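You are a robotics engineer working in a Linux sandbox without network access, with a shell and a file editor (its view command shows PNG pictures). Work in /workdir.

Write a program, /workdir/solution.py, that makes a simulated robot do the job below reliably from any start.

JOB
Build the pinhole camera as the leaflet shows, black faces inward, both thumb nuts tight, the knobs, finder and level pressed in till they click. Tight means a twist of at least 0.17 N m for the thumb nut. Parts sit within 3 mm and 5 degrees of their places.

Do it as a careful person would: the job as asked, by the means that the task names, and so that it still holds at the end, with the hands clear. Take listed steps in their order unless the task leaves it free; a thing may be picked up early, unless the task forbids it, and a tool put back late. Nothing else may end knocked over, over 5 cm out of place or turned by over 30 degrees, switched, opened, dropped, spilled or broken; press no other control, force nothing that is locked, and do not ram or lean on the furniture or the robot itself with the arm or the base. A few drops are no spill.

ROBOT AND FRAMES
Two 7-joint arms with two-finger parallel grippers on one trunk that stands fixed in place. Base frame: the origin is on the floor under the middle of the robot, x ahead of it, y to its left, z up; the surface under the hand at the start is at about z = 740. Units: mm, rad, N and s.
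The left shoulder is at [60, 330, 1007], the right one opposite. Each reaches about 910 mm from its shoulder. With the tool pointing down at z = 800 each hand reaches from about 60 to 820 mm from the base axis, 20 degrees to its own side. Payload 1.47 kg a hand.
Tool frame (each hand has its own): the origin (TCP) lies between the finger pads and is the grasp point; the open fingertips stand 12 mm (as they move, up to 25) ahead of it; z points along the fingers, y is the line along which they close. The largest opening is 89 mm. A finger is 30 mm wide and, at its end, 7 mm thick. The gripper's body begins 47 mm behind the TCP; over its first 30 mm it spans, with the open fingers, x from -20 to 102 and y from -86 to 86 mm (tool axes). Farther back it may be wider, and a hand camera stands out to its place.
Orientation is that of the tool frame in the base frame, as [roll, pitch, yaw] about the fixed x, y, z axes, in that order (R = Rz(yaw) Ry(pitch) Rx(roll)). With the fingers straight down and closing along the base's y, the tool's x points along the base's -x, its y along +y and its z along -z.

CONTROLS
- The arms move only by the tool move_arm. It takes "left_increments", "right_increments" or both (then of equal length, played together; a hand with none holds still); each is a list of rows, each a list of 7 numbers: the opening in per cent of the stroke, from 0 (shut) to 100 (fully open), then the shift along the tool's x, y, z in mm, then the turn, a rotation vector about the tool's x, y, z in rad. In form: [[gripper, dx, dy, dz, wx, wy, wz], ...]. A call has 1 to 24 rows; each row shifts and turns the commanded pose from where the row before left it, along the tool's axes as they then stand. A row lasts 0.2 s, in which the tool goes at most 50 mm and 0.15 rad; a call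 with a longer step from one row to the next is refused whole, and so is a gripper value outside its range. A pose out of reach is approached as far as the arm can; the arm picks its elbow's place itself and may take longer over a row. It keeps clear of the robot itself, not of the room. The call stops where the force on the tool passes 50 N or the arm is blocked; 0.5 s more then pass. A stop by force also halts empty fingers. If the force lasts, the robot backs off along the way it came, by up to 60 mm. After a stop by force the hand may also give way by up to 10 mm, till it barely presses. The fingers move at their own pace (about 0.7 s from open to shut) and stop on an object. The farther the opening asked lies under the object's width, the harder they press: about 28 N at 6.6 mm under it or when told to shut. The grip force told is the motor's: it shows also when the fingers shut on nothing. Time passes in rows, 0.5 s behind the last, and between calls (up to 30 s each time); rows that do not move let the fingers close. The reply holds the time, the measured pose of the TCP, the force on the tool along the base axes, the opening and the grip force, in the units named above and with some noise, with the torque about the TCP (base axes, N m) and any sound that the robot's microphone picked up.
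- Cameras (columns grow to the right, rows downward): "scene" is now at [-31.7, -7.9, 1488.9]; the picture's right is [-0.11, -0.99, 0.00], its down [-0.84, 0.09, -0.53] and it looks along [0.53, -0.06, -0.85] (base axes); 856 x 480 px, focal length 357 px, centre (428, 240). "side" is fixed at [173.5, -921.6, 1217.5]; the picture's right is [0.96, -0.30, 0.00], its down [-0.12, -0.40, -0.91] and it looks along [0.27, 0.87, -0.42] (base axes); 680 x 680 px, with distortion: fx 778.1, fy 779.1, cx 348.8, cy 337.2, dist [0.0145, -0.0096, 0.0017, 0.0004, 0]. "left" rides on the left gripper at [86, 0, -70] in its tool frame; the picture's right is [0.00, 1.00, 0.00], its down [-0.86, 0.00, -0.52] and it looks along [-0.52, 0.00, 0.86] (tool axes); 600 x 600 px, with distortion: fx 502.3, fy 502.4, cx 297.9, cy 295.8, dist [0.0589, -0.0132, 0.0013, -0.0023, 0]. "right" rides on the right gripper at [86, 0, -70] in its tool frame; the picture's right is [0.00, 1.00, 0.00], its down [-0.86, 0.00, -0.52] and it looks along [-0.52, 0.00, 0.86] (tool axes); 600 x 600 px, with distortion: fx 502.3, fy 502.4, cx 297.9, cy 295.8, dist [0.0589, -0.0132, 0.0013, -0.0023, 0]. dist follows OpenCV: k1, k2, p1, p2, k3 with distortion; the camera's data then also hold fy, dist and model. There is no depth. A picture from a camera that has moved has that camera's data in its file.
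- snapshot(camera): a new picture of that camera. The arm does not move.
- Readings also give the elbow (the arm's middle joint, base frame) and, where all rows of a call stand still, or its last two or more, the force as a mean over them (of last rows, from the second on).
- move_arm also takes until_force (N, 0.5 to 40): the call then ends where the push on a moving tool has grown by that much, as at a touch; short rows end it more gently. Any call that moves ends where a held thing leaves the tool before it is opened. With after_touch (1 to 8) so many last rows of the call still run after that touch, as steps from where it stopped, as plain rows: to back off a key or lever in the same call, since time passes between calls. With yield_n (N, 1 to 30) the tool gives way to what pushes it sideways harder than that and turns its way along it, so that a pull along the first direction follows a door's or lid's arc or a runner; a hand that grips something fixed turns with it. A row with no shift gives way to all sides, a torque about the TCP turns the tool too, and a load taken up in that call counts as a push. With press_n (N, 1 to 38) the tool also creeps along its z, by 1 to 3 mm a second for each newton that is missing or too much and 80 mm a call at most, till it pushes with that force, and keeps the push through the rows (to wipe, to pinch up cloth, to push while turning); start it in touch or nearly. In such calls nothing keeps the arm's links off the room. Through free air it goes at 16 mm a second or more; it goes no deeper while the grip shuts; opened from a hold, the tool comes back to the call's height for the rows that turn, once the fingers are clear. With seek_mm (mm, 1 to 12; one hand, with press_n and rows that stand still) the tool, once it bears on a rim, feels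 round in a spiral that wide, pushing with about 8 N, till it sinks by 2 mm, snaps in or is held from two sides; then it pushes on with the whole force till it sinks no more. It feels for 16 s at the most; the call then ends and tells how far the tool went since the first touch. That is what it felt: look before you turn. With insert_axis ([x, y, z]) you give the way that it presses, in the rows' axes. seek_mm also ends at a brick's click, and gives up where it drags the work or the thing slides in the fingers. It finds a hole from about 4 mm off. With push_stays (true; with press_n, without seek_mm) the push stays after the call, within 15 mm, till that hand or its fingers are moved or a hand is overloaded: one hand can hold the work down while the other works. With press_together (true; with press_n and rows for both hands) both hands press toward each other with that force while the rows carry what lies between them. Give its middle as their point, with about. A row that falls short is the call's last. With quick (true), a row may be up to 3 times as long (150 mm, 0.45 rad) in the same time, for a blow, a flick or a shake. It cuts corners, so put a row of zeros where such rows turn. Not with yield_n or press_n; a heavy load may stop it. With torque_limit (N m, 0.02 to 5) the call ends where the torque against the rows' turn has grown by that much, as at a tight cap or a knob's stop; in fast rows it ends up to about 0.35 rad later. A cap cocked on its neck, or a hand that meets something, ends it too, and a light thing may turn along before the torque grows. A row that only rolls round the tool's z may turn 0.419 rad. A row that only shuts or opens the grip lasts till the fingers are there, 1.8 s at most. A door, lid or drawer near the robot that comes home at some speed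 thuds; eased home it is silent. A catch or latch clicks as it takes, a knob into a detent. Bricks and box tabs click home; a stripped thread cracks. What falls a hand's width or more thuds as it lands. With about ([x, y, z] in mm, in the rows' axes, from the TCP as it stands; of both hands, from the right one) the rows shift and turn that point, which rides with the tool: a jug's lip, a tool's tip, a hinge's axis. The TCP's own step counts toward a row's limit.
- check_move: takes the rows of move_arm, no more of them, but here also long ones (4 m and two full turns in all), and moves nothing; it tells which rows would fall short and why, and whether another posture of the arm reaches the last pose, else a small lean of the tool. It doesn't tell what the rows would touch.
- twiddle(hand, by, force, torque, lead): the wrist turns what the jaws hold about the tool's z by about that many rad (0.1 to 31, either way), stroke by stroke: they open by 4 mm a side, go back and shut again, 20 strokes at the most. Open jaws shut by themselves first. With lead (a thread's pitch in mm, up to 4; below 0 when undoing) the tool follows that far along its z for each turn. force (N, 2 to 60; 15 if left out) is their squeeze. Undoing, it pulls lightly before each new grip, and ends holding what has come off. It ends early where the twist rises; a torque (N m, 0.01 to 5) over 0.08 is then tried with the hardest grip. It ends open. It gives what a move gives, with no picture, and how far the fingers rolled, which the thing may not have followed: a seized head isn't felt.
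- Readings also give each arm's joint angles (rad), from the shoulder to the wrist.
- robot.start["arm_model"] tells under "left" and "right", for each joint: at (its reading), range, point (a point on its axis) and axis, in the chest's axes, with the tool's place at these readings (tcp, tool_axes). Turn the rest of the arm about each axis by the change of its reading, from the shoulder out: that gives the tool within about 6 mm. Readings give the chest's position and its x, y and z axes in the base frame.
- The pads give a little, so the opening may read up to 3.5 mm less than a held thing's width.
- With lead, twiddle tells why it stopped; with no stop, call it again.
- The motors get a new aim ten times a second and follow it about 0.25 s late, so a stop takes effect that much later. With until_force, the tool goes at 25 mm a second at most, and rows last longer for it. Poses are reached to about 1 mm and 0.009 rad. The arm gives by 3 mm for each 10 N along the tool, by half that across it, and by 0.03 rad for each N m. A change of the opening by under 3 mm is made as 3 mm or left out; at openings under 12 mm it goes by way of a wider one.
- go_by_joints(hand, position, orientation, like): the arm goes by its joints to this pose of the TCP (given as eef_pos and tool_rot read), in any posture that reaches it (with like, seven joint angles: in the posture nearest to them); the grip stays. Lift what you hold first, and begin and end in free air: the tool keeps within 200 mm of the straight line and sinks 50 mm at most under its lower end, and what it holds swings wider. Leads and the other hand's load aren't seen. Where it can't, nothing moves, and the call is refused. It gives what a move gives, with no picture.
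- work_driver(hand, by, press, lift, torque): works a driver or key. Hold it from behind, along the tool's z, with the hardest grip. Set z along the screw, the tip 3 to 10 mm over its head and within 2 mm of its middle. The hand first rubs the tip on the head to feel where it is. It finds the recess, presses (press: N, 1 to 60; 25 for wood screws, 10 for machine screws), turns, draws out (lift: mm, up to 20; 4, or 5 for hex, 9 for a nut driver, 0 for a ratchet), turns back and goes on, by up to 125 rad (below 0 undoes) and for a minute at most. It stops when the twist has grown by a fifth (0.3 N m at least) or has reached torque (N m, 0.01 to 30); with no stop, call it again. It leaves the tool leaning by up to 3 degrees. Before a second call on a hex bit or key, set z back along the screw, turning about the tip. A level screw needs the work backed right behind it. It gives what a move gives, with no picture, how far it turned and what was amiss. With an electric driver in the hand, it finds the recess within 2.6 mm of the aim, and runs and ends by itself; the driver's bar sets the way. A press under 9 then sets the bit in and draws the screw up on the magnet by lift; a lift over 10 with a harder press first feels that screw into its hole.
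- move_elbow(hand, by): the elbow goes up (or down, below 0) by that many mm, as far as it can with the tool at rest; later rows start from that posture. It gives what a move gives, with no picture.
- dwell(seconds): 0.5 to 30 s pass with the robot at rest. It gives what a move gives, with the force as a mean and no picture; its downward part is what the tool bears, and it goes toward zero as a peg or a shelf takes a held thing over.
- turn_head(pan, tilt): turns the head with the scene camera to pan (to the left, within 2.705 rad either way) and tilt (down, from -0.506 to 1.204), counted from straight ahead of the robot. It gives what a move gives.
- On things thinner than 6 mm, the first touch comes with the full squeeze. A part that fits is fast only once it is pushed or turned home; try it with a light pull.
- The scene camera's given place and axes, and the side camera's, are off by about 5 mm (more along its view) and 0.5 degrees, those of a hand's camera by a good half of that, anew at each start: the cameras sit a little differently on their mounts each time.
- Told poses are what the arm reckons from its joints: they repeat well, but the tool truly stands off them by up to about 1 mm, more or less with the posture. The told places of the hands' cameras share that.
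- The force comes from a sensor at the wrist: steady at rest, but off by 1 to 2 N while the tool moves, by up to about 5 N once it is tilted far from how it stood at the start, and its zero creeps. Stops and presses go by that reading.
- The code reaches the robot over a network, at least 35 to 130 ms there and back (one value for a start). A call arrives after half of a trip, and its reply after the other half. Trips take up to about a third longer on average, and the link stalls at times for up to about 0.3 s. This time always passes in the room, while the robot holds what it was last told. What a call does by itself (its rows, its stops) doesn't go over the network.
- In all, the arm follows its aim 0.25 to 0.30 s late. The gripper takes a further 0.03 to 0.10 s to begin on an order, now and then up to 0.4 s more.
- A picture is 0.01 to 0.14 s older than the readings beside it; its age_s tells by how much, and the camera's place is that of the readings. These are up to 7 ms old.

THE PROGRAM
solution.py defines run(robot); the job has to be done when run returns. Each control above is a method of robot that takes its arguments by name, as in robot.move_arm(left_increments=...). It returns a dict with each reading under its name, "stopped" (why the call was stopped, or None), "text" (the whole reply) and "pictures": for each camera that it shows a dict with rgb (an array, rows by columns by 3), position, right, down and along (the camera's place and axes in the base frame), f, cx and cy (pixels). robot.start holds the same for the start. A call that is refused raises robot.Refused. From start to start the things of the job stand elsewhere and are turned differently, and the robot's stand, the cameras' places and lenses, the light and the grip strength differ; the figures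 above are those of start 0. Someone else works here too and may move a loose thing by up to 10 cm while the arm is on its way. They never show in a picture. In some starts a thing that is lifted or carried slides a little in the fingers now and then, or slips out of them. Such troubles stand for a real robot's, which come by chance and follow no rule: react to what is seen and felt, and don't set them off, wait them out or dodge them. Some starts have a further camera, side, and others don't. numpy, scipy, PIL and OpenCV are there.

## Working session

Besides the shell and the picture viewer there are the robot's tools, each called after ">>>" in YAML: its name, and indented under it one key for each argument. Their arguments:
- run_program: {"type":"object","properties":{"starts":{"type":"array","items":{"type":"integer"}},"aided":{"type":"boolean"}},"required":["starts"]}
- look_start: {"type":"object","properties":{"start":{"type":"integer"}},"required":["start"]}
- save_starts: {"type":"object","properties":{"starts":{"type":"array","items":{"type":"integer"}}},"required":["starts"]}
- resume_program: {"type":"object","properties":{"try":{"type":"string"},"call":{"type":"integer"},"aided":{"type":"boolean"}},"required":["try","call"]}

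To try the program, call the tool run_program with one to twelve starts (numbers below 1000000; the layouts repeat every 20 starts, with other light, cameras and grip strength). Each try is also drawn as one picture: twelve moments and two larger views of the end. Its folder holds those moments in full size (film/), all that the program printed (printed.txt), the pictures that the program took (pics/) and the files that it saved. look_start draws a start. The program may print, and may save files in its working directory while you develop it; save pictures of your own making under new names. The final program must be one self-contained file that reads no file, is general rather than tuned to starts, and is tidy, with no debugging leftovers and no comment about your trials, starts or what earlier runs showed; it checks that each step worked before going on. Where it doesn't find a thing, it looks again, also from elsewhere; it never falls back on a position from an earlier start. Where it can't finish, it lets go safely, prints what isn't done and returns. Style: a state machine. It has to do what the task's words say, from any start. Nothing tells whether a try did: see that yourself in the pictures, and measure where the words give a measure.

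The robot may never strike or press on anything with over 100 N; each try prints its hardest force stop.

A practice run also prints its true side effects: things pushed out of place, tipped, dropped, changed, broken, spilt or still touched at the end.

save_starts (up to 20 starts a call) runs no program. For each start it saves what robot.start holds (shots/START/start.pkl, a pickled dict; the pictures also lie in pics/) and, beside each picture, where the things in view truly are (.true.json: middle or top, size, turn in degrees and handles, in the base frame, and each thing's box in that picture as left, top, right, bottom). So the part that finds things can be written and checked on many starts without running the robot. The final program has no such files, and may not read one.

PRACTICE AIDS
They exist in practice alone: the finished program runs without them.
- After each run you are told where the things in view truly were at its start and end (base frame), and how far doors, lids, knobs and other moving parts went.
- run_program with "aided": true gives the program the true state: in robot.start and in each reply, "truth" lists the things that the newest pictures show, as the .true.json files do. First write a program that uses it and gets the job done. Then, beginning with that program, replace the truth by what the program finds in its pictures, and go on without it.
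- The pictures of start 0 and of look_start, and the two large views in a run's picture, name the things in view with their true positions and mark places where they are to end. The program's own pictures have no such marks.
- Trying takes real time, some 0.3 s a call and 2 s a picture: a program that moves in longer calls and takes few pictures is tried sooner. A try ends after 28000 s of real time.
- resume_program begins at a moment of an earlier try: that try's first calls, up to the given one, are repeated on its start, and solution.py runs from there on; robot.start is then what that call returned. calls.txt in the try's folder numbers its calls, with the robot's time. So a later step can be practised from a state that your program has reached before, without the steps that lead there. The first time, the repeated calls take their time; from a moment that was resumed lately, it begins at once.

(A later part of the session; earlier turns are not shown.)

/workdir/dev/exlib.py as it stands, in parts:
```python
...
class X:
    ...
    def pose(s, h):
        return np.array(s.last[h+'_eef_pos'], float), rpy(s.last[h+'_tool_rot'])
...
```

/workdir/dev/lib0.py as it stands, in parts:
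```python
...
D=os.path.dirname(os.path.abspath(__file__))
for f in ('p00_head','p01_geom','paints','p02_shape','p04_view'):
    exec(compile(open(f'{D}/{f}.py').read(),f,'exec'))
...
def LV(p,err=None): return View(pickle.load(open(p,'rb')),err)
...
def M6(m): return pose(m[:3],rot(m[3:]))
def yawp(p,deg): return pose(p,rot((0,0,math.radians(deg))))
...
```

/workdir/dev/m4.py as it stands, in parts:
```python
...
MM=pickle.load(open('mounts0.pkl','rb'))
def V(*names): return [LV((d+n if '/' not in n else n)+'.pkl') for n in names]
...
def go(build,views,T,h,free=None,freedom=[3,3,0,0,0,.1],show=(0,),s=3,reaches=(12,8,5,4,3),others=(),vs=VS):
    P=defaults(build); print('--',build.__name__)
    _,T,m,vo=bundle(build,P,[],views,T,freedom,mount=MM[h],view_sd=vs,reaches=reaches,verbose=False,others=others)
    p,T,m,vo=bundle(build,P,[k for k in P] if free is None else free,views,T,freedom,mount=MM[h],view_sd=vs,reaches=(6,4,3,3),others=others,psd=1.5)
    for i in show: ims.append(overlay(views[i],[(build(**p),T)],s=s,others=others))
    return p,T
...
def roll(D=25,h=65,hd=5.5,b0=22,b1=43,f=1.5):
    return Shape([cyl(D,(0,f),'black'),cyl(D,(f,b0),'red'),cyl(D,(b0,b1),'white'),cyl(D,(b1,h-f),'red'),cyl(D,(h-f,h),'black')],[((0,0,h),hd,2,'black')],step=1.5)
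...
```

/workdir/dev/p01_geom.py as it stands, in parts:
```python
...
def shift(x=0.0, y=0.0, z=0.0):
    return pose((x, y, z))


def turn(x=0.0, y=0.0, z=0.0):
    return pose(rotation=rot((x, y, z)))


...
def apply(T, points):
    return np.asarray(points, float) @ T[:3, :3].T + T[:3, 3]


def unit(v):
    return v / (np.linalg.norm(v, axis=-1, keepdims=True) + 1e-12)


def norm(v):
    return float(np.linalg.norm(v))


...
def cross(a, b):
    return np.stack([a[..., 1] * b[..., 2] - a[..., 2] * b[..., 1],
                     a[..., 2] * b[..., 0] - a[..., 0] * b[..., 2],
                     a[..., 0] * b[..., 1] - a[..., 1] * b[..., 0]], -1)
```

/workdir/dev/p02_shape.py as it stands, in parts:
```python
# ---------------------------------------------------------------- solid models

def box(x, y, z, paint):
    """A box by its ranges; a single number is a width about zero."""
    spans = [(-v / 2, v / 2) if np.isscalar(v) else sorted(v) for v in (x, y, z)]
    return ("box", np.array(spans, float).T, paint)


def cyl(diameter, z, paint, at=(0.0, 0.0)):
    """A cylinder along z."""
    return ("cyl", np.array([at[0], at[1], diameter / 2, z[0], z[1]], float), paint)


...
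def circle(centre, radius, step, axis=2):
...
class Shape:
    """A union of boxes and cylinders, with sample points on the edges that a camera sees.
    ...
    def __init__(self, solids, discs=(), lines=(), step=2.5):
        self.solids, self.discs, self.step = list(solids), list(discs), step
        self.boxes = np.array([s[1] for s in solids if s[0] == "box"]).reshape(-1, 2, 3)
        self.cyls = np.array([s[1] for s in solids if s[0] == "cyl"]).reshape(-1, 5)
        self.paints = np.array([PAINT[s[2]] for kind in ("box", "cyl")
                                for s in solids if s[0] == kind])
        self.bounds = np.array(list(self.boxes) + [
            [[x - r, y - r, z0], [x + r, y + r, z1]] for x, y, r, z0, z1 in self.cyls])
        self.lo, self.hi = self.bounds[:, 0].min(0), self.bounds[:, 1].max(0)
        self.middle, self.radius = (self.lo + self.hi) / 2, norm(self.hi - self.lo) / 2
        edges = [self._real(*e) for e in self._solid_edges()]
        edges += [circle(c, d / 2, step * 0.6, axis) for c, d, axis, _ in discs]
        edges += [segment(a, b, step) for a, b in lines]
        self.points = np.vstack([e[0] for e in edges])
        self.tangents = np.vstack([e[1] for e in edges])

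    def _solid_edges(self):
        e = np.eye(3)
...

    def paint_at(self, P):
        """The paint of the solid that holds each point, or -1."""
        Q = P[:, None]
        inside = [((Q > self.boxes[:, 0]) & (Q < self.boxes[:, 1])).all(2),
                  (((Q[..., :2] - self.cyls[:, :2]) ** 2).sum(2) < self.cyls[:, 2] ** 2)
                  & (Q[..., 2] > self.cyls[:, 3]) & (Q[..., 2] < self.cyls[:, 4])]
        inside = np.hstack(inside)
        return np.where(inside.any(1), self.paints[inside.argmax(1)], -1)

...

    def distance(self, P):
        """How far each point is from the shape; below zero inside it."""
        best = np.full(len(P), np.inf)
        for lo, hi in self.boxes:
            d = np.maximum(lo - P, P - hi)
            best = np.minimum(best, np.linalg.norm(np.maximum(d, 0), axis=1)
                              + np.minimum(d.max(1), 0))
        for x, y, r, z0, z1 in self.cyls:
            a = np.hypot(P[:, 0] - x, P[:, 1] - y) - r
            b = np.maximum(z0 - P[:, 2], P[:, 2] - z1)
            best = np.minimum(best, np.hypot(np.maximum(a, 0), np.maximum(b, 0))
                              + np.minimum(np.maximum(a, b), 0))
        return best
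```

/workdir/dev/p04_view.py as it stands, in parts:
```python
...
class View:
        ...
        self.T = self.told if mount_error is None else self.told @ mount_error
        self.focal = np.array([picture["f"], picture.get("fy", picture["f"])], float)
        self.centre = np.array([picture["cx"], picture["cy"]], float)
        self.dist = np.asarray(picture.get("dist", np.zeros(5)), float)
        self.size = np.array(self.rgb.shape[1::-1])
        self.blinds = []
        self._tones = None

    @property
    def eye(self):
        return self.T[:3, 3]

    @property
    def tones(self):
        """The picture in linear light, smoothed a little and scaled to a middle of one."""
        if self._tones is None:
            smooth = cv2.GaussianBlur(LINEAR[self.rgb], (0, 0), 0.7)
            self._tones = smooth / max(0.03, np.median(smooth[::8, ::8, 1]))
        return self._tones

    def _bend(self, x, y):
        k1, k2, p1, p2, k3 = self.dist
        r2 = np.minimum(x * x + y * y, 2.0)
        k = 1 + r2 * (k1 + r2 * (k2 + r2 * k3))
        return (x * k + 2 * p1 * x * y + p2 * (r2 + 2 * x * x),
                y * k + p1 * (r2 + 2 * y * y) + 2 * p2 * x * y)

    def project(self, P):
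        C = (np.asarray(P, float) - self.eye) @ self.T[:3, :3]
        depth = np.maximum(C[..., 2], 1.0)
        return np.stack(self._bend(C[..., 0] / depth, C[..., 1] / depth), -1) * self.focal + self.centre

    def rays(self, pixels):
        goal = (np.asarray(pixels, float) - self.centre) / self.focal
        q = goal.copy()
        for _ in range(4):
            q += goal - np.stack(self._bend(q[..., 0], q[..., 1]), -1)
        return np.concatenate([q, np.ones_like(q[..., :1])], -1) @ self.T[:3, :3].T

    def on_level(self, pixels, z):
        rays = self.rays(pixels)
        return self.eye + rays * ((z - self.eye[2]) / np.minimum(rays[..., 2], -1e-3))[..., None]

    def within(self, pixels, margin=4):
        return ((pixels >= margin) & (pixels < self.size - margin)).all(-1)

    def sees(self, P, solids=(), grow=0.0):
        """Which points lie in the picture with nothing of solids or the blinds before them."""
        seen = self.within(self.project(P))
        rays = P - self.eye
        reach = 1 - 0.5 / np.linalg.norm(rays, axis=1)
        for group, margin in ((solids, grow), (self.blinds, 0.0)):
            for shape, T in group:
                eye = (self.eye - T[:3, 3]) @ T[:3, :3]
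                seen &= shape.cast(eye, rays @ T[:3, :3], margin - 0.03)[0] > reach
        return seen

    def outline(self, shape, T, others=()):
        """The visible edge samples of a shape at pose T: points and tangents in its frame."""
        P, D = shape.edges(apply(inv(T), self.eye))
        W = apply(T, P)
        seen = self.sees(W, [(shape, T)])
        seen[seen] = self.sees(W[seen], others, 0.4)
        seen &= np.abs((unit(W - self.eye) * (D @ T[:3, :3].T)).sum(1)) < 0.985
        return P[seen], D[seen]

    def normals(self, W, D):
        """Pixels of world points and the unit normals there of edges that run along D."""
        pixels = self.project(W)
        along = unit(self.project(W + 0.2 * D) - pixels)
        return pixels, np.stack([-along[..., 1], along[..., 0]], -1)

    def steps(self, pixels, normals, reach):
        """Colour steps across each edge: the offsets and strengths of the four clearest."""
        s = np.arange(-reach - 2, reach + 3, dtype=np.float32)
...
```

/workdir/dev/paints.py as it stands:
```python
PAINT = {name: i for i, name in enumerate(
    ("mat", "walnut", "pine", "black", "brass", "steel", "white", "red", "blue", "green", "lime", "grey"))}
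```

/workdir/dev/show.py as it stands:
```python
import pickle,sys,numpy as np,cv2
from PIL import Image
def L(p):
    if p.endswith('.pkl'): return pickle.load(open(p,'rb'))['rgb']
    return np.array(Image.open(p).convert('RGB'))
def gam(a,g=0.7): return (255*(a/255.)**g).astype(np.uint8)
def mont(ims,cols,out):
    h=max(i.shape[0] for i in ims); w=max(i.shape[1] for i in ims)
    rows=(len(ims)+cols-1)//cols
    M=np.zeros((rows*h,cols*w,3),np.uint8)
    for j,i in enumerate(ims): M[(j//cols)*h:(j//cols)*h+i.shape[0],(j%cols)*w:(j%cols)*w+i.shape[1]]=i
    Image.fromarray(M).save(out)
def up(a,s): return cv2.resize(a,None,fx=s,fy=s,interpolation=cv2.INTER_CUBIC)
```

```bash
cd /workdir/dev
cat > m6.py <<'E'
from m4 import *
v=LV('../runs/003_start0/leaf0.pkl',M6(MM['r']))
fl=lambda p: 599.5-(np.array(p,float)+.5)/2+.0
b=v.on_level(fl([(121,932),(1153,967)]),741.5); print(b,norm(b[1]-b[0]))
v3=LV('../runs/003_start0/leaf3.pkl',M6(MM['r']))
def board(W=400,H=290): return Shape([box(W,(0,2),(0,H),'white')],step=4)
views=V(*['../runs/003_start0/leaf%d'%i for i in range(6)])
yaw=math.atan2(*(b[1]-b[0])[1::-1]); mid=b.mean(0)
best=[]
for t in range(20,50,2):
  T=pose(mid,rot((0,0,yaw))@rot((-math.radians(t),0,0)))
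  n=T[:3,1]; hs=[]
  for vv,px in ((v,(640,186)),(v3,(600,85))):
    r=vv.rays(fl(px)); p=vv.eye+r*((mid-vv.eye)@n/(r@n)); hs.append((p-mid)@T[:3,2])
  best.append((abs(hs[0]-hs[1]),t,hs[0],T))
_,t,H,T=min(best,key=lambda a:a[0]); print(t,H)
W=norm(b[1]-b[0])
def board(W=W,H=H): return Shape([box(W,(0,2),(0,H),'white')],step=4)
p,T=go(board,views,T,'r',freedom=[3,3,1,0,.05,.03],show=()); print(T)
Tt=pickle.load(open('Tt.pkl','rb'))@shift(0,-67.3)
def rtray(L=250,W=210,h=18,hy=-10,a=-95,b=-35,c=30,e=95,hd=5,hc=8):
    return Shape([box(L,W,(0,h),'pine')],[((k,hy,h),hd,2,'black') for k in(a,b,e)]+[((c,hy,h),hc,2,'black')],step=2)
p,T=go(rtray,V('rt00','rt01','rt02','rt03'),Tt,'r',show=()); print(inv(T)@pickle.load(open('Tt.pkl','rb'))[:,3])
Tf=pickle.load(open('Tf.pkl','rb'))
def ltray(L=280,W=206,h=22): return Shape([box(L,W,(0,h),'pine')],step=2)
p,T=go(ltray,V('lt00','lt01','lt02','lt03'),Tf@shift(49.3,-7),'l',show=()); print(inv(T)@Tf[:,3], apply(inv(T),[(422.7,238.07,0),(397.49,131.48,0),(474.74,113.77,0),(549.44,97.06,0)]))
import json
for i in range(20):
    t=json.load(open(f'../shots/{i}/pics/000_scene.true.json'))['things']; g=lambda n:[x for x in t if x['name']==n]
    w=g('window panel')[0]; Ti=inv(yawp(w['centre'],w['yaw'])); tp=g('top plate')[0]; Tj=inv(yawp(tp['centre'],tp['yaw']))
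    if i%4==1: print(i,[apply(Ti,x['centre']).round().tolist() for n in('light baffle','empty spool','pinhole plate','sliding shutter') for x in g(n)],[apply(Tj,x['centre']).round().tolist() for x in g('film roller')])
E
export OMP_NUM_THREADS=1; python3 m6.py | sed 's/mount.*rms/rms/'
```

```text
[[ 687.44  130.85  741.5 ]
 [ 673.28 -292.18  741.5 ]] 423.2670586756082
30 304.5374829761674
-- board
W=423.84, H=302.91
pose [680.8  -80.52 741.99] [-23.15  23.99 -89.73] rms,q [0.1  0.86]
[[ -0.04   0.87   0.5  680.8 ]
 [ -1.    -0.03  -0.02 -80.52]
 [ -0.    -0.5    0.87 741.99]
 [  0.     0.     0.     1.  ]]
-- rtray
L=249.91, W=209.71, h=17.13, hy=-10.04, a=-95.00, b=-34.93, c=30.11, e=95.19, hd=6.10, hc=9.40
pose [ 430.99 -415.29  740.  ] [  0.     0.   -91.14] rms,q [0.18 0.88]
[-0.05 67.24 -0.    1.  ]
-- ltray
L=279.68, W=209.55, h=21.03
pose [492.24 207.24 740.  ] [   0.     -0.   -102.67] rms,q [0.22 0.83]
[-49.74   6.21  -0.     1.  ] [[ -14.83  -74.61 -740.  ]
 [  94.7   -75.82 -740.  ]
 [  95.03    3.43 -740.  ]
 [  94.95   79.98 -740.  ]]
1 [[-45.0, -155.0, -1.0], [35.0, -155.0, -1.0], [145.0, -155.0, 15.0], [146.0, -75.0, -1.0], [145.0, -1.0, 13.0]] [[35.0, -142.0, 18.0], [95.0, -142.0, 18.0]]
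5 [[-45.0, -155.0, -1.0], [34.0, -155.0, -1.0], [144.0, -156.0, 15.0], [145.0, -76.0, -1.0], [145.0, -2.0, 13.0]] [[37.0, -143.0, 18.0], [97.0, -142.0, 18.0]]
9 [[-44.0, -155.0, -1.0], [36.0, -155.0, -1.0], [146.0, -154.0, 15.0], [146.0, -75.0, -1.0], [146.0, -0.0, 13.0]] [[35.0, -142.0, 18.0], [95.0, -142.0, 18.0]]
13 [[-45.0, -155.0, -1.0], [35.0, -155.0, -1.0], [144.0, -154.0, 15.0], [145.0, -75.0, -1.0], [144.0, -1.0, 13.0]] [[35.0, -143.0, 18.0], [95.0, -142.0, 18.0]]
17 [[-45.0, -156.0, -1.0], [34.0, -156.0, -1.0], [145.0, -156.0, 15.0], [145.0, -76.0, -1.0], [145.0, -2.0, 13.0]] [[34.0, -142.0, 18.0], [94.0, -143.0, 18.0]]
```

>>> save_starts:
  starts: [20,21,22,23,24,25,26,27,28,29,30,31,32,33,34,35,36,37,38,39]

```text
shots/20: start.pkl, pics/000_scene.true.json, pics/000_right.true.json, pics/000_left.true.json, pics/000_side.true.json
shots/21: start.pkl, pics/000_scene.true.json, pics/000_right.true.json, pics/000_left.true.json, pics/000_side.true.json
shots/22: start.pkl, pics/000_scene.true.json, pics/000_right.true.json, pics/000_left.true.json, pics/000_side.true.json
shots/23: start.pkl, pics/000_scene.true.json, pics/000_right.true.json, pics/000_left.true.json, pics/000_side.true.json
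shots/24: start.pkl, pics/000_scene.true.json, pics/000_right.true.json, pics/000_left.true.json, pics/000_side.true.json
shots/25: start.pkl, pics/000_scene.true.json, pics/000_right.true.json, pics/000_left.true.json, pics/000_side.true.json
shots/26: start.pkl, pics/000_scene.true.json, pics/000_right.true.json, pics/000_left.true.json, pics/000_side.true.json
shots/27: start.pkl, pics/000_scene.true.json, pics/000_right.true.json, pics/000_left.true.json, pics/000_side.true.json
shots/28: start.pkl, pics/000_scene.true.json, pics/000_right.true.json, pics/000_left.true.json, pics/000_side.true.json
shots/29: start.pkl, pics/000_scene.true.json, pics/000_right.true.json, pics/000_left.true.json, pics/000_side.true.json
shots/30: start.pkl, pics/000_scene.true.json, pics/000_right.true.json, pics/000_left.true.json, pics/000_side.true.json
shots/31: start.pkl, pics/000_scene.true.json, pics/000_right.true.json, pics/000_left.true.json, pics/000_side.true.json
shots/32: start.pkl, pics/000_scene.true.json, pics/000_right.true.json, pics/000_left.true.json, pics/000_side.true.json
shots/33: start.pkl, pics/000_scene.true.json, pics/000_right.true.json, pics/000_left.true.json, pics/000_side.true.json
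shots/34: start.pkl, pics/000_scene.true.json, pics/000_right.true.json, pics/000_left.true.json, pics/000_side.true.json
shots/35: start.pkl, pics/000_scene.true.json, pics/000_right.true.json, pics/000_left.true.json, pics/000_side.true.json
shots/36: start.pkl, pics/000_scene.true.json, pics/000_right.true.json, pics/000_left.true.json, pics/000_side.true.json
shots/37: start.pkl, pics/000_scene.true.json, pics/000_right.true.json, pics/000_left.true.json, pics/000_side.true.json
shots/38: start.pkl, pics/000_scene.true.json, pics/000_right.true.json, pics/000_left.true.json, pics/000_side.true.json
shots/39: start.pkl, pics/000_scene.true.json, pics/000_right.true.json, pics/000_left.true.json, pics/000_side.true.json
```

```bash
cd /workdir/dev
python3 - <<'E'
s=open('p02_shape.py').read()
s=s.replace('''# ---------------------------------------------------------------- solid models

''','''# ---------------------------------------------------------------- solid models

PAINT = {name: i for i, name in enumerate((
    "mat", "walnut", "pine", "black", "brass", "white", "red", "blue", "green", "lime", "steel"))}


''')
s=s.replace('''        self.tangents = np.vstack([e[1] for e in edges])
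''','''        self.tangents = np.vstack([e[1] for e in edges])
        self._skin = None
''')
s=s.replace('''    def paint_at(self, P):''','''    @property
    def skin(self):
        """Points spread over the surface, with their normals (scaled by area) and paints."""
        if self._skin is None:
            size = self.hi - self.lo
            step = math.sqrt(2 * (size @ np.roll(size, 1)) / 700)
            parts = [(P, N, np.full(len(P), paint)) for P, N, paint in self._faces(step)]
            P, N, paints = (np.concatenate(column) for column in zip(*parts))
            for centre, diameter, _, paint in self.discs:
                paints[np.linalg.norm(P - centre, axis=1) < diameter / 2] = PAINT[paint]
            keep = self.paint_at(P + 0.05 * unit(N)) < 0
            self._skin = P[keep], N[keep], paints[keep]
        return self._skin

    def _faces(self, step):
        def cells(lo, hi):
            n = max(1, int(round((hi - lo) / step)))
            return lo + (np.arange(n) + 0.5) * (hi - lo) / n, (hi - lo) / n

        for k, span in enumerate(self.boxes):
            for a, side in itertools.product(range(3), (0, 1)):
                b, c = (a + 1) % 3, (a + 2) % 3
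                (u, du), (v, dv) = cells(*span[:, b]), cells(*span[:, c])
                P = np.zeros((len(u) * len(v), 3))
                P[:, a], P[:, b], P[:, c] = span[side, a], np.repeat(u, len(v)), np.tile(v, len(u))
                if min(du, dv) > 0.5:
                    yield P, np.tile(np.eye(3)[a] * (2 * side - 1) * du * dv, (len(P), 1)), self.paints[k]
        for k, (x, y, r, z0, z1) in enumerate(self.cyls, len(self.boxes)):
            ring, along = circle((x, y, 0), r, step)
            heights, dz = cells(z0, z1)
            for z in heights:
                yield ring + z * UP, cross(along, UP) * dz * 2 * math.pi * r / len(ring), self.paints[k]
            radii, dr = cells(0, r)
            for radius, (z, way) in itertools.product(radii, ((z0, -UP), (z1, UP))):
                P = circle((x, y, z), radius, step)[0]
                yield P, np.tile(way * dr * 2 * math.pi * radius / len(P), (len(P), 1)), self.paints[k]

    def placed(self, T):
        """The solids and discs of this shape under a pose made of quarter turns about z."""
        solids = []
        for kind, data, paint in self.solids:
            if kind == "box":
                solids.append((kind, np.sort(apply(T, data), 0), paint))
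            else:
                x, y, z = apply(T, (data[0], data[1], 0))
                solids.append((kind, np.array([x, y, data[2], data[3] + z, data[4] + z]), paint))
        discs = [(apply(T, c), d, int(np.abs(T[:3, axis]).argmax()), paint)
                 for c, d, axis, paint in self.discs]
        return solids, discs, [apply(T, line) for line in self.lines]

    def lowest(self, R):
        """How far the shape reaches under its origin when turned by R."""
        down = -R[2]
        depths = [np.maximum(self.boxes[:, 0] * down, self.boxes[:, 1] * down).sum(1),
                  self.cyls[:, :2] @ down[:2] + self.cyls[:, 2] * norm(down[:2])
                  + np.maximum(self.cyls[:, 3] * down[2], self.cyls[:, 4] * down[2])]
        return float(np.concatenate(depths).max())

    def paint_at(self, P):''')
s=s.replace("self.solids, self.discs, self.step = list(solids), list(discs), step","self.solids, self.discs, self.lines, self.step = list(solids), list(discs), list(lines), step")
i=s.index("    def distance(self, P):")
s=s[:i]+'''    def distance(self, P):
        """How far each point is from the shape; below zero inside it."""
        x, y, z = P.T
        lo, hi, c = self.boxes[:, 0, :, None], self.boxes[:, 1, :, None], self.cyls[:, :, None]
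        a, b, d = (np.maximum(lo[:, i] - p, p - hi[:, i]) for i, p in enumerate((x, y, z)))
        radial = np.hypot(x - c[:, 0], y - c[:, 1]) - c[:, 2]
        a, b = np.vstack([a, radial]), np.vstack([b, np.full_like(radial, -1e3)])
        d = np.vstack([d, np.maximum(c[:, 3] - z, z - c[:, 4])])
        outside = np.sqrt(np.maximum(a, 0) ** 2 + np.maximum(b, 0) ** 2 + np.maximum(d, 0) ** 2)
        return (outside + np.minimum(np.maximum(np.maximum(a, b), d), 0)).min(0)


'''
open('p02_shape.py','w').write(s)
E
cat > p03_parts.py <<'E'
# ---------------------------------------------------------------- the kit
# A part's frame is that of the finished camera: x to the right as seen from the front, y to the
# back, z up from the part's seat.

DECK, WALL, POST = 14.0, 70.0, 101.0
LID = DECK + WALL + 8.0
QUARTER = math.pi / 2
BOTH = (-1, 1)


def hole(x, y, z, diameter, axis=2, paint="black"):
    return (np.array([x, y, z], float), diameter, axis, paint)


def base_shape():
    solids = [box(179.1, 79.0, (0, DECK), "walnut"), box(139.4, 43.2, (DECK, DECK + 0.1), "black"),
              box(60.2, (-39.8, -39.5), (2, DECK - 2), "white")]
    pins = ((80, 13, 9.5, 3.4), (80, -13, 9.5, 3.4), (53, 0, 10, 3), (31, -15.2, 14, 2.5),
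            (31, 2, 14, 2.5), (31, 16, 30, 2.6))
    for k in BOTH:
        solids += [cyl(d, (DECK, DECK + h), "brass", (k * x, y)) for x, y, h, d in pins]
        solids.append(cyl(5.5, (DECK, POST - 0.5), "steel", (k * 80, 0)))
    return Shape(solids)


def block_shape():
    solids = [box((-10, 5), 65.8, (0, WALL), "walnut"), box((5, 10), 43, (0, WALL), "walnut"),
              box((10, 10.1), 42, (2, WALL - 1), "black")]
    solids += [box((5, 10), (k * 28.5, k * 32.9), (0, WALL), "walnut") for k in BOTH]
    holes = [hole(0, 0, WALL, 7), hole(0, 0, 0, 7)] + [hole(0, k * 13, 0, 6) for k in BOTH]
    return Shape(solids, holes, step=2.0)


def panel_shape(front):
    """A side panel, lined with black on its +y face; the front one has rails on both faces."""
    solids = [box(148.6, 5.8, (0, 69.7), "pine"), box(138, (2.9, 3.0), (2, 68.7), "black")]
    if not front:
        return Shape(solids, [hole(0, y, 35, 17, 1, "red") for y in (-2.9, 3.0)], step=2.0)
    for k, (way, paint) in itertools.product(BOTH, ((-1, "brass"), (1, "black"))):
        solids += [box((k * 15.5, k * 18.9), (way * 2.9, way * 7), (0, 66), paint),
                   box((k * 12, k * 18.9), (way * 7, way * 9), (0, 66), paint)]
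    return Shape(solids, [hole(0, y, 35, 17.8, 1, "steel") for y in (-2.9, 3.0)], step=2.0)


def top_shape():
    holes = [hole(k * 80, 0, z, 7) for k in BOTH for z in (0, 8)]
    holes += [hole(k * 53, 0, z, 5.3) for k in BOTH for z in (0, 8)] + [hole(27.5, 0, 8, 5.3)]
    corners = [(4.55 * a, 4.55 * b, 8) for a, b in ((-1, -1), (1, -1), (1, 1), (-1, 1))]
    return Shape([box(180, 55.8, (0, 8), "walnut")], holes,
                 list(zip(corners, corners[1:] + corners[:1])), step=2.0)


def finder_shape():
    solids = [box(27, 18, (0, 4.6), "green"), box(27, 18, (23.2, 25.7), "green"),
              box(7.5, 7.5, (-5, 0), "steel")]
    solids += [box((k * 9.3, k * 13.5), 18, (4.6, 23.2), "green") for k in BOTH]
    return Shape(solids, step=1.2)


def tube(layers, bore):
    """Coaxial cylinders (diameter, top, paint), one on the other, with a bore through them."""
    bottoms = [0] + [top for _, top, _ in layers]
    return Shape([cyl(d, (z, top), paint) for z, (d, top, paint) in zip(bottoms, layers)],
                 [hole(0, 0, 0, bore), hole(0, 0, bottoms[-1], bore)], step=1.5)


class Jaw:
    """A way to pinch a part: along its x (0) or y (1), over width, on faces that are rectangles
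    (u0, u1, z0, z1), with the fingers aimed at one of the points aims (u, z)."""

    def __init__(self, axis, width, faces, aims, cost=0.0):
        self.axis, self.width, self.faces, self.aims, self.cost = axis, width, faces, aims, cost


class Kind:
    """A sort of thing.

    tints: the paints that show where it is. rests: how it can lie, as turns from upright.
    spin: its likeness under turns about z (1, 2 or 0 for round). entry: heights over its seat
    where it meets something to go on or into. fall: how far over its seat it may be let go.
    """

    def __init__(self, name, shape, tints, rests=((0, 0, 0),), spin=1, ends_alike=False,
                 jaws=(), entry=(), fall=0.0):
        self.name, self.shape, self.spin, self.jaws = name, shape, spin, jaws
        self.tints = [PAINT[t] for t in tints.split()]
        self.rests = [rot(r) for r in rests]
        self.ends_alike, self.entry, self.fall = ends_alike, entry, fall

    def likenesses(self):
        """The poses in which it looks as it does at rest."""
        count = self.spin or 24
        spins = [turn(z=2 * math.pi * i / count) for i in range(count)]
        if self.ends_alike:
            spins += [shift(z=self.shape.hi[2]) @ turn(y=math.pi) @ S for S in spins]
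        return spins


UPRIGHT, OVER = (0, 0, 0), (math.pi, 0, 0)
BACK, FACE = (-QUARTER, 0, 0), (QUARTER, 0, 0)
LEFT, RIGHT = (0, -QUARTER, 0), (0, QUARTER, 0)


def rod_jaw(width, height):
    return Jaw(1, width, [(-1, 1, 0, height)], [(0, height), (0, height - 9), (0, height / 2)])


def slab_jaws(axis, thickness, width, height):
    """Across a slab's faces at its top, or across its narrow sides."""
    aims = [(0, height), (0, height - 10), (0, height / 2), (0, 12)]
    return (Jaw(axis, thickness, [(-width / 2, width / 2, 0, height)], aims[:2]),
            Jaw(1 - axis, width, [(-thickness / 2, thickness / 2, 0, height)], aims, 1.5))


PANEL_EDGES = Jaw(2, 69.7, [(-74, 74, -3, 3)], [(-56, 0), (56, 0), (0, 0)], 1.0)
KINDS = {kind.name: kind for kind in (
    Kind("rack", Shape([box(279.7, 209.7, (0, 22), "pine")], step=4), "pine"),
    Kind("tray", Shape([box(249.9, 209.8, (0, 18), "pine")],
                       [hole(x, -10, 18, d) for x, d in ((-95, 6), (-35, 6), (30, 9.4), (95, 6))],
                       step=4), "pine"),
    Kind("leaflet", Shape([box(423.8, (0, 2), (0, 303), "white")], step=8), "white",
         rests=((-math.radians(30), 0, 0),)),
    Kind("base", base_shape(), "walnut black"),
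    Kind("roller", tube([(10.2, 64, "steel")], 4.7), "white", (UPRIGHT, RIGHT), 0, True,
         [rod_jaw(10, 64)], (30,), 6),
    Kind("baffle", Shape([box(7.9, 28.8, (0, 68.5), "black")], step=1.5), "black",
         (UPRIGHT, RIGHT, BACK), 2, False, slab_jaws(0, 8, 29, 68.5), (14,), 6),
    Kind("film roll", tube([(24.7, 1.5, "black"), (24.4, 23.5, "red"), (24.4, 41.5, "white"),
                            (24.4, 63.5, "red"), (24.7, 65, "steel")], 6.3),
         "red", (UPRIGHT, RIGHT), 0, True, [rod_jaw(25, 65)], (10,), 3),
    Kind("spool", tube([(25, 1.3, "white"), (12, 63.5, "white"), (25, 64.8, "white")], 6),
         "white", (UPRIGHT, RIGHT), 0, True,
         [Jaw(1, 25, [(-1, 1, 52, 65)], [(0, 65)]), Jaw(1, 12, [(-1, 1, 2, 63)], [(0, 36)], 1.0)],
         (10,), 3),
    Kind("end block", block_shape(), "walnut", (UPRIGHT, LEFT, RIGHT, BACK, FACE), 1, False,
         (Jaw(1, 66, [(-10, 10, 0, 70)], [(0, 70), (0, 58), (0, 35), (0, 12)]),
          Jaw(0, 20, [(-21, 21, 0, 70)], [(0, 70), (0, 35), (-33, 35), (33, 35)], 1.0)),
         (POST - DECK, 9.5), 2),
    Kind("front panel", panel_shape(True), "pine black", (UPRIGHT, BACK, FACE), 1, False,
         (Jaw(1, 18, [(-19, -12, 0, 66), (12, 19, 0, 66)], [(0, 70)]), PANEL_EDGES), (WALL,), 2),
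    Kind("window panel", panel_shape(False), "pine black", (UPRIGHT, BACK, FACE), 1, False,
         (Jaw(1, 6, [(-74, 74, 0, 70)], [(0, 70)]), PANEL_EDGES), (WALL,), 2),
    Kind("pinhole plate", Shape([box(29.9, 2.4, (0, 68.7), "brass")], step=1.5), "brass",
         (UPRIGHT, BACK), 2, False, slab_jaws(1, 2.5, 30, 68.7), (66,), 18),
    Kind("top plate", top_shape(), "walnut", (UPRIGHT, OVER), 1, False,
         [Jaw(1, 56, [(-90, 90, 0, 8)], [(0, 8), (-60, 4), (60, 4)])], (POST - DECK - WALL,), 1),
    Kind("thumb nut", Shape([cyl(25, (3.3, 14), "brass"), cyl(14, (0, 3.3), "brass")],
                            [hole(0, 0, 14, 7), hole(0, 0, 0, 7)], step=1.2), "brass",
         (UPRIGHT, (0, 0.85, 0), RIGHT), 0, False, [Jaw(1, 25, [(-1, 1, 3.3, 14)], [(0, 14), (0, 8)])],
         (POST - LID,)),
    Kind("knob", Shape([cyl(24.4, (3, 15.8), "black"), cyl(13.8, (0, 3), "black"),
                        cyl(3.8, (-15, 0), "steel")], step=1.2), "black", (RIGHT, OVER), 0, False,
         [Jaw(1, 24.4, [(-1, 1, 3, 15.8)], [(0, 9.5), (0, 15.8), (0, 20)])], (15,), 4),
    Kind("level", Shape([cyl(18.2, (0, 12), "steel"), cyl(4, (-5, 0), "steel")],
                        [hole(0, 0, 12, 15.5, paint="lime")], step=1.2), "lime",
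         (UPRIGHT, RIGHT, OVER), 0, False, [Jaw(1, 18.2, [(-1, 1, 0, 12)], [(0, 12), (-4, 12), (0, 6)])],
         (5,), 1),
    Kind("finder", finder_shape(), "green", (BACK, UPRIGHT, RIGHT, OVER), 2, False,
         (Jaw(0, 27, [(-9, 9, 0, 25.7)], [(0, 25.7), (0, 19), (0, 13)]),
          Jaw(1, 18, [(-13.5, 13.5, 0, 25.7)], [(0, 25.7), (-4, 25.7), (0, 13)])), (5,), 1),
    Kind("shutter", Shape([box(29.7, 3.1, (0, 83.5), "blue"), box(29.6, 7.4, (83.5, 96), "blue")],
                          step=1.5), "blue", (UPRIGHT, BACK), 2, False,
         (Jaw(1, 7.5, [(-15, 15, 83.5, 96)], [(0, 96)]),
          Jaw(0, 30, [(-2, 2, 0, 96)], [(0, 96), (0, 86), (0, 48), (0, 20)], 1.5)), (66,), 6),
)}

# Where the kit's holders keep their parts, in the holder's frame.
SLOTS = {
    "rack": [("baffle", shift(x, -75, 4) @ turn(z=QUARTER)) for x in (-95, -15)]
    + [("spool", shift(95, -75, 22)), ("front panel", shift(-50, 5, 4)),
       ("window panel", shift(-50, 80, 4)), ("pinhole plate", shift(95, 5, 4)),
       ("shutter", shift(95, 80, 4))],
    "tray": [("roller", shift(x, -75, 18)) for x in (35, 95)] + [("top plate", shift(0, 67.3, 28))],
}

# The leaflet's steps in their order: each part with its seat in the base's frame.
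STEPS = (
    [("roller", shift(k * 31, 16, DECK)) for k in BOTH]
    + [("baffle", shift(k * 31, -6.6, DECK)) for k in BOTH]
    + [("film roll", shift(-53, 0, DECK)), ("spool", shift(53, 0, DECK)),
       ("end block", shift(-80, 0, DECK)), ("end block", shift(80, 0, DECK) @ turn(z=math.pi)),
       ("front panel", shift(0, -25, DECK)), ("window panel", shift(0, 25, DECK) @ turn(z=math.pi)),
       ("pinhole plate", shift(0, -20, DECK)), ("top plate", shift(0, 0, DECK + WALL))]
    + [("thumb nut", shift(k * 80, 0, LID)) for k in BOTH]
    + [("knob", shift(k * 53, 0, LID)) for k in BOTH]
    + [("level", shift(27.5, 0, LID)), ("finder", shift(0, 0, LID)), ("shutter", shift(0, -30, DECK))])


E
sed -i "s/'p01_geom','paints','p02_shape','p04_view'/'p01_geom','p02_shape','p03_parts','p04_view'/" lib0.py; rm paints.py
cat > tr1.py <<'E'
from lib0 import *
import json
NM={'camera base':'base','light baffle':'baffle','film roller':'roller','empty spool':'spool','sliding shutter':'shutter'}
def truth_items(things):
    out=[]
    for x in things:
        k=KINDS[NM.get(x['name'],x['name'])]; R=rot((0,0,math.radians(x['yaw'])))
        if x['tilt']>20:
            if k.name!='front panel': continue
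            out.append((k,[pose(np.array(x['centre'])-R@rot(r)@k.shape.middle,R@rot(r)) for r in (FACE,BACK)])); continue
        T=pose(x['centre'][:2]+[x['foot_top_z'][0]],R); out.append((k,[T]))
        if k.name=='window panel': T=T@inv(SLOTS['rack'][4][1]); T[2,3]=740; out.append((KINDS['rack'],[T]))
        if k.name=='top plate': T=T@inv(SLOTS['tray'][2][1]); T[2,3]=740; out.append((KINDS['tray'],[T]))
    return out
def matref(rgb):
    a=LINEAR[rgb[::4,::4]].reshape(-1,3)+1e-4
    m=(a[:,1]>1.25*a[:,0])&(a[:,1]>1.05*a[:,2])&(a[:,1]>.02)
    return np.median(a[m],0),m.mean()
if __name__=='__main__':
  for i in range(0,40,3):
    s=pickle.load(open(f'../shots/{i}/start.pkl','rb'))
    print(i,'side' in s['pictures'],[ (c,(matref(s['pictures'][c]['rgb'])[0]*100).round(1).tolist(),round(float(matref(s['pictures'][c]['rgb'])[1]),2)) for c in ('left','right','scene')], s['pictures']['left']['f'],s['pictures']['left']['rgb'].shape,s['pictures']['scene']['f'])
  ims=[pickle.load(open(f'../shots/{i}/start.pkl','rb'))['pictures'][c]['rgb'][::2,::2] for i in range(20,30) for c in('left','right')]
  mont(ims,5,'../v/a.png')
E
python3 tr1.py
```

```text
0 True [('left', [10.399999618530273, 13.899999618530273, 8.699999809265137], 0.38), ('right', [6.599999904632568, 11.100000381469727, 8.0], 0.46), ('scene', [12.800000190734863, 20.799999237060547, 14.800000190734863], 0.17)] 502.3 (600, 600, 3) 357.0
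3 True [('left', [10.600000381469727, 16.399999618530273, 11.100000381469727], 0.47), ('right', [8.699999809265137, 14.800000190734863, 11.100000381469727], 0.53), ('scene', [11.100000381469727, 18.0, 12.5], 0.14)] 502.3 (600, 600, 3) 381.0
6 True [('left', [9.399999618530273, 14.5, 9.899999618530273], 0.43), ('right', [10.600000381469727, 14.800000190734863, 9.399999618530273], 0.48), ('scene', [16.399999618530273, 25.5, 18.399999618530273], 0.19)] 502.3 (600, 600, 3) 397.9
9 True [('left', [9.199999809265137, 15.100000381469727, 10.100000381469727], 0.44), ('right', [11.699999809265137, 18.0, 11.699999809265137], 0.49), ('scene', [10.399999618530273, 15.699999809265137, 10.600000381469727], 0.12)] 502.3 (600, 600, 3) 334.4
12 True [('left', [9.199999809265137, 14.800000190734863, 10.600000381469727], 0.45), ('right', [9.399999618530273, 17.0, 12.800000190734863], 0.54), ('scene', [11.100000381469727, 18.0, 13.300000190734863], 0.14)] 502.3 (600, 600, 3) 392.8
15 True [('left', [8.300000190734863, 12.199999809265137, 7.800000190734863], 0.42), ('right', [11.100000381469727, 18.700000762939453, 13.899999618530273], 0.42), ('scene', [10.399999618530273, 16.100000381469727, 10.399999618530273], 0.14)] 502.3 (600, 600, 3) 358.9
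18 True [('left', [9.899999618530273, 15.399999618530273, 10.600000381469727], 0.54), ('right', [9.600000381469727, 17.399999618530273, 13.600000381469727], 0.45), ('scene', [11.399999618530273, 17.0, 12.199999809265137], 0.09)] 502.3 (600, 600, 3) 298.5
21 True [('left', [6.199999809265137, 9.899999618530273, 6.199999809265137], 0.25), ('right', [15.399999618530273, 22.0, 14.199999809265137], 0.43), ('scene', [11.100000381469727, 18.0, 11.699999809265137], 0.2)] 502.3 (600, 600, 3) 393.9
24 True [('left', [8.0, 12.800000190734863, 8.5], 0.46), ('right', [9.399999618530273, 15.100000381469727, 10.100000381469727], 0.52), ('scene', [10.600000381469727, 16.100000381469727, 10.600000381469727], 0.15)] 502.3 (600, 600, 3) 381.1
27 True [('left', [7.599999904632568, 11.699999809265137, 7.599999904632568], 0.44), ('right', [14.199999809265137, 21.200000762939453, 14.5], 0.36), ('scene', [11.100000381469727, 17.700000762939453, 12.5], 0.12)] 502.3 (600, 600, 3) 329.1
30 True [('left', [7.800000190734863, 12.5, 8.0], 0.49), ('right', [9.199999809265137, 15.399999618530273, 10.600000381469727], 0.52), ('scene', [9.600000381469727, 14.800000190734863, 9.899999618530273], 0.12)] 502.3 (600, 600, 3) 329.8
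33 True [('left', [10.899999618530273, 18.700000762939453, 13.600000381469727], 0.45), ('right', [10.600000381469727, 17.399999618530273, 11.899999618530273], 0.48), ('scene', [8.899999618530273, 13.600000381469727, 9.199999809265137], 0.14)] 502.3 (600, 600, 3) 357.1
36 True [('left', [11.899999618530273, 18.399999618530273, 12.5], 0.54), ('right', [8.0, 14.199999809265137, 9.899999618530273], 0.55), ('scene', [10.399999618530273, 16.100000381469727, 10.399999618530273], 0.11)] 502.3 (600, 600, 3) 342.6
39 True [('left', [9.399999618530273, 14.5, 9.899999618530273], 0.45), ('right', [8.699999809265137, 14.800000190734863, 10.100000381469727], 0.53), ('scene', [11.699999809265137, 18.0, 11.699999809265137], 0.12)] 502.3 (600, 600, 3) 326.9
```

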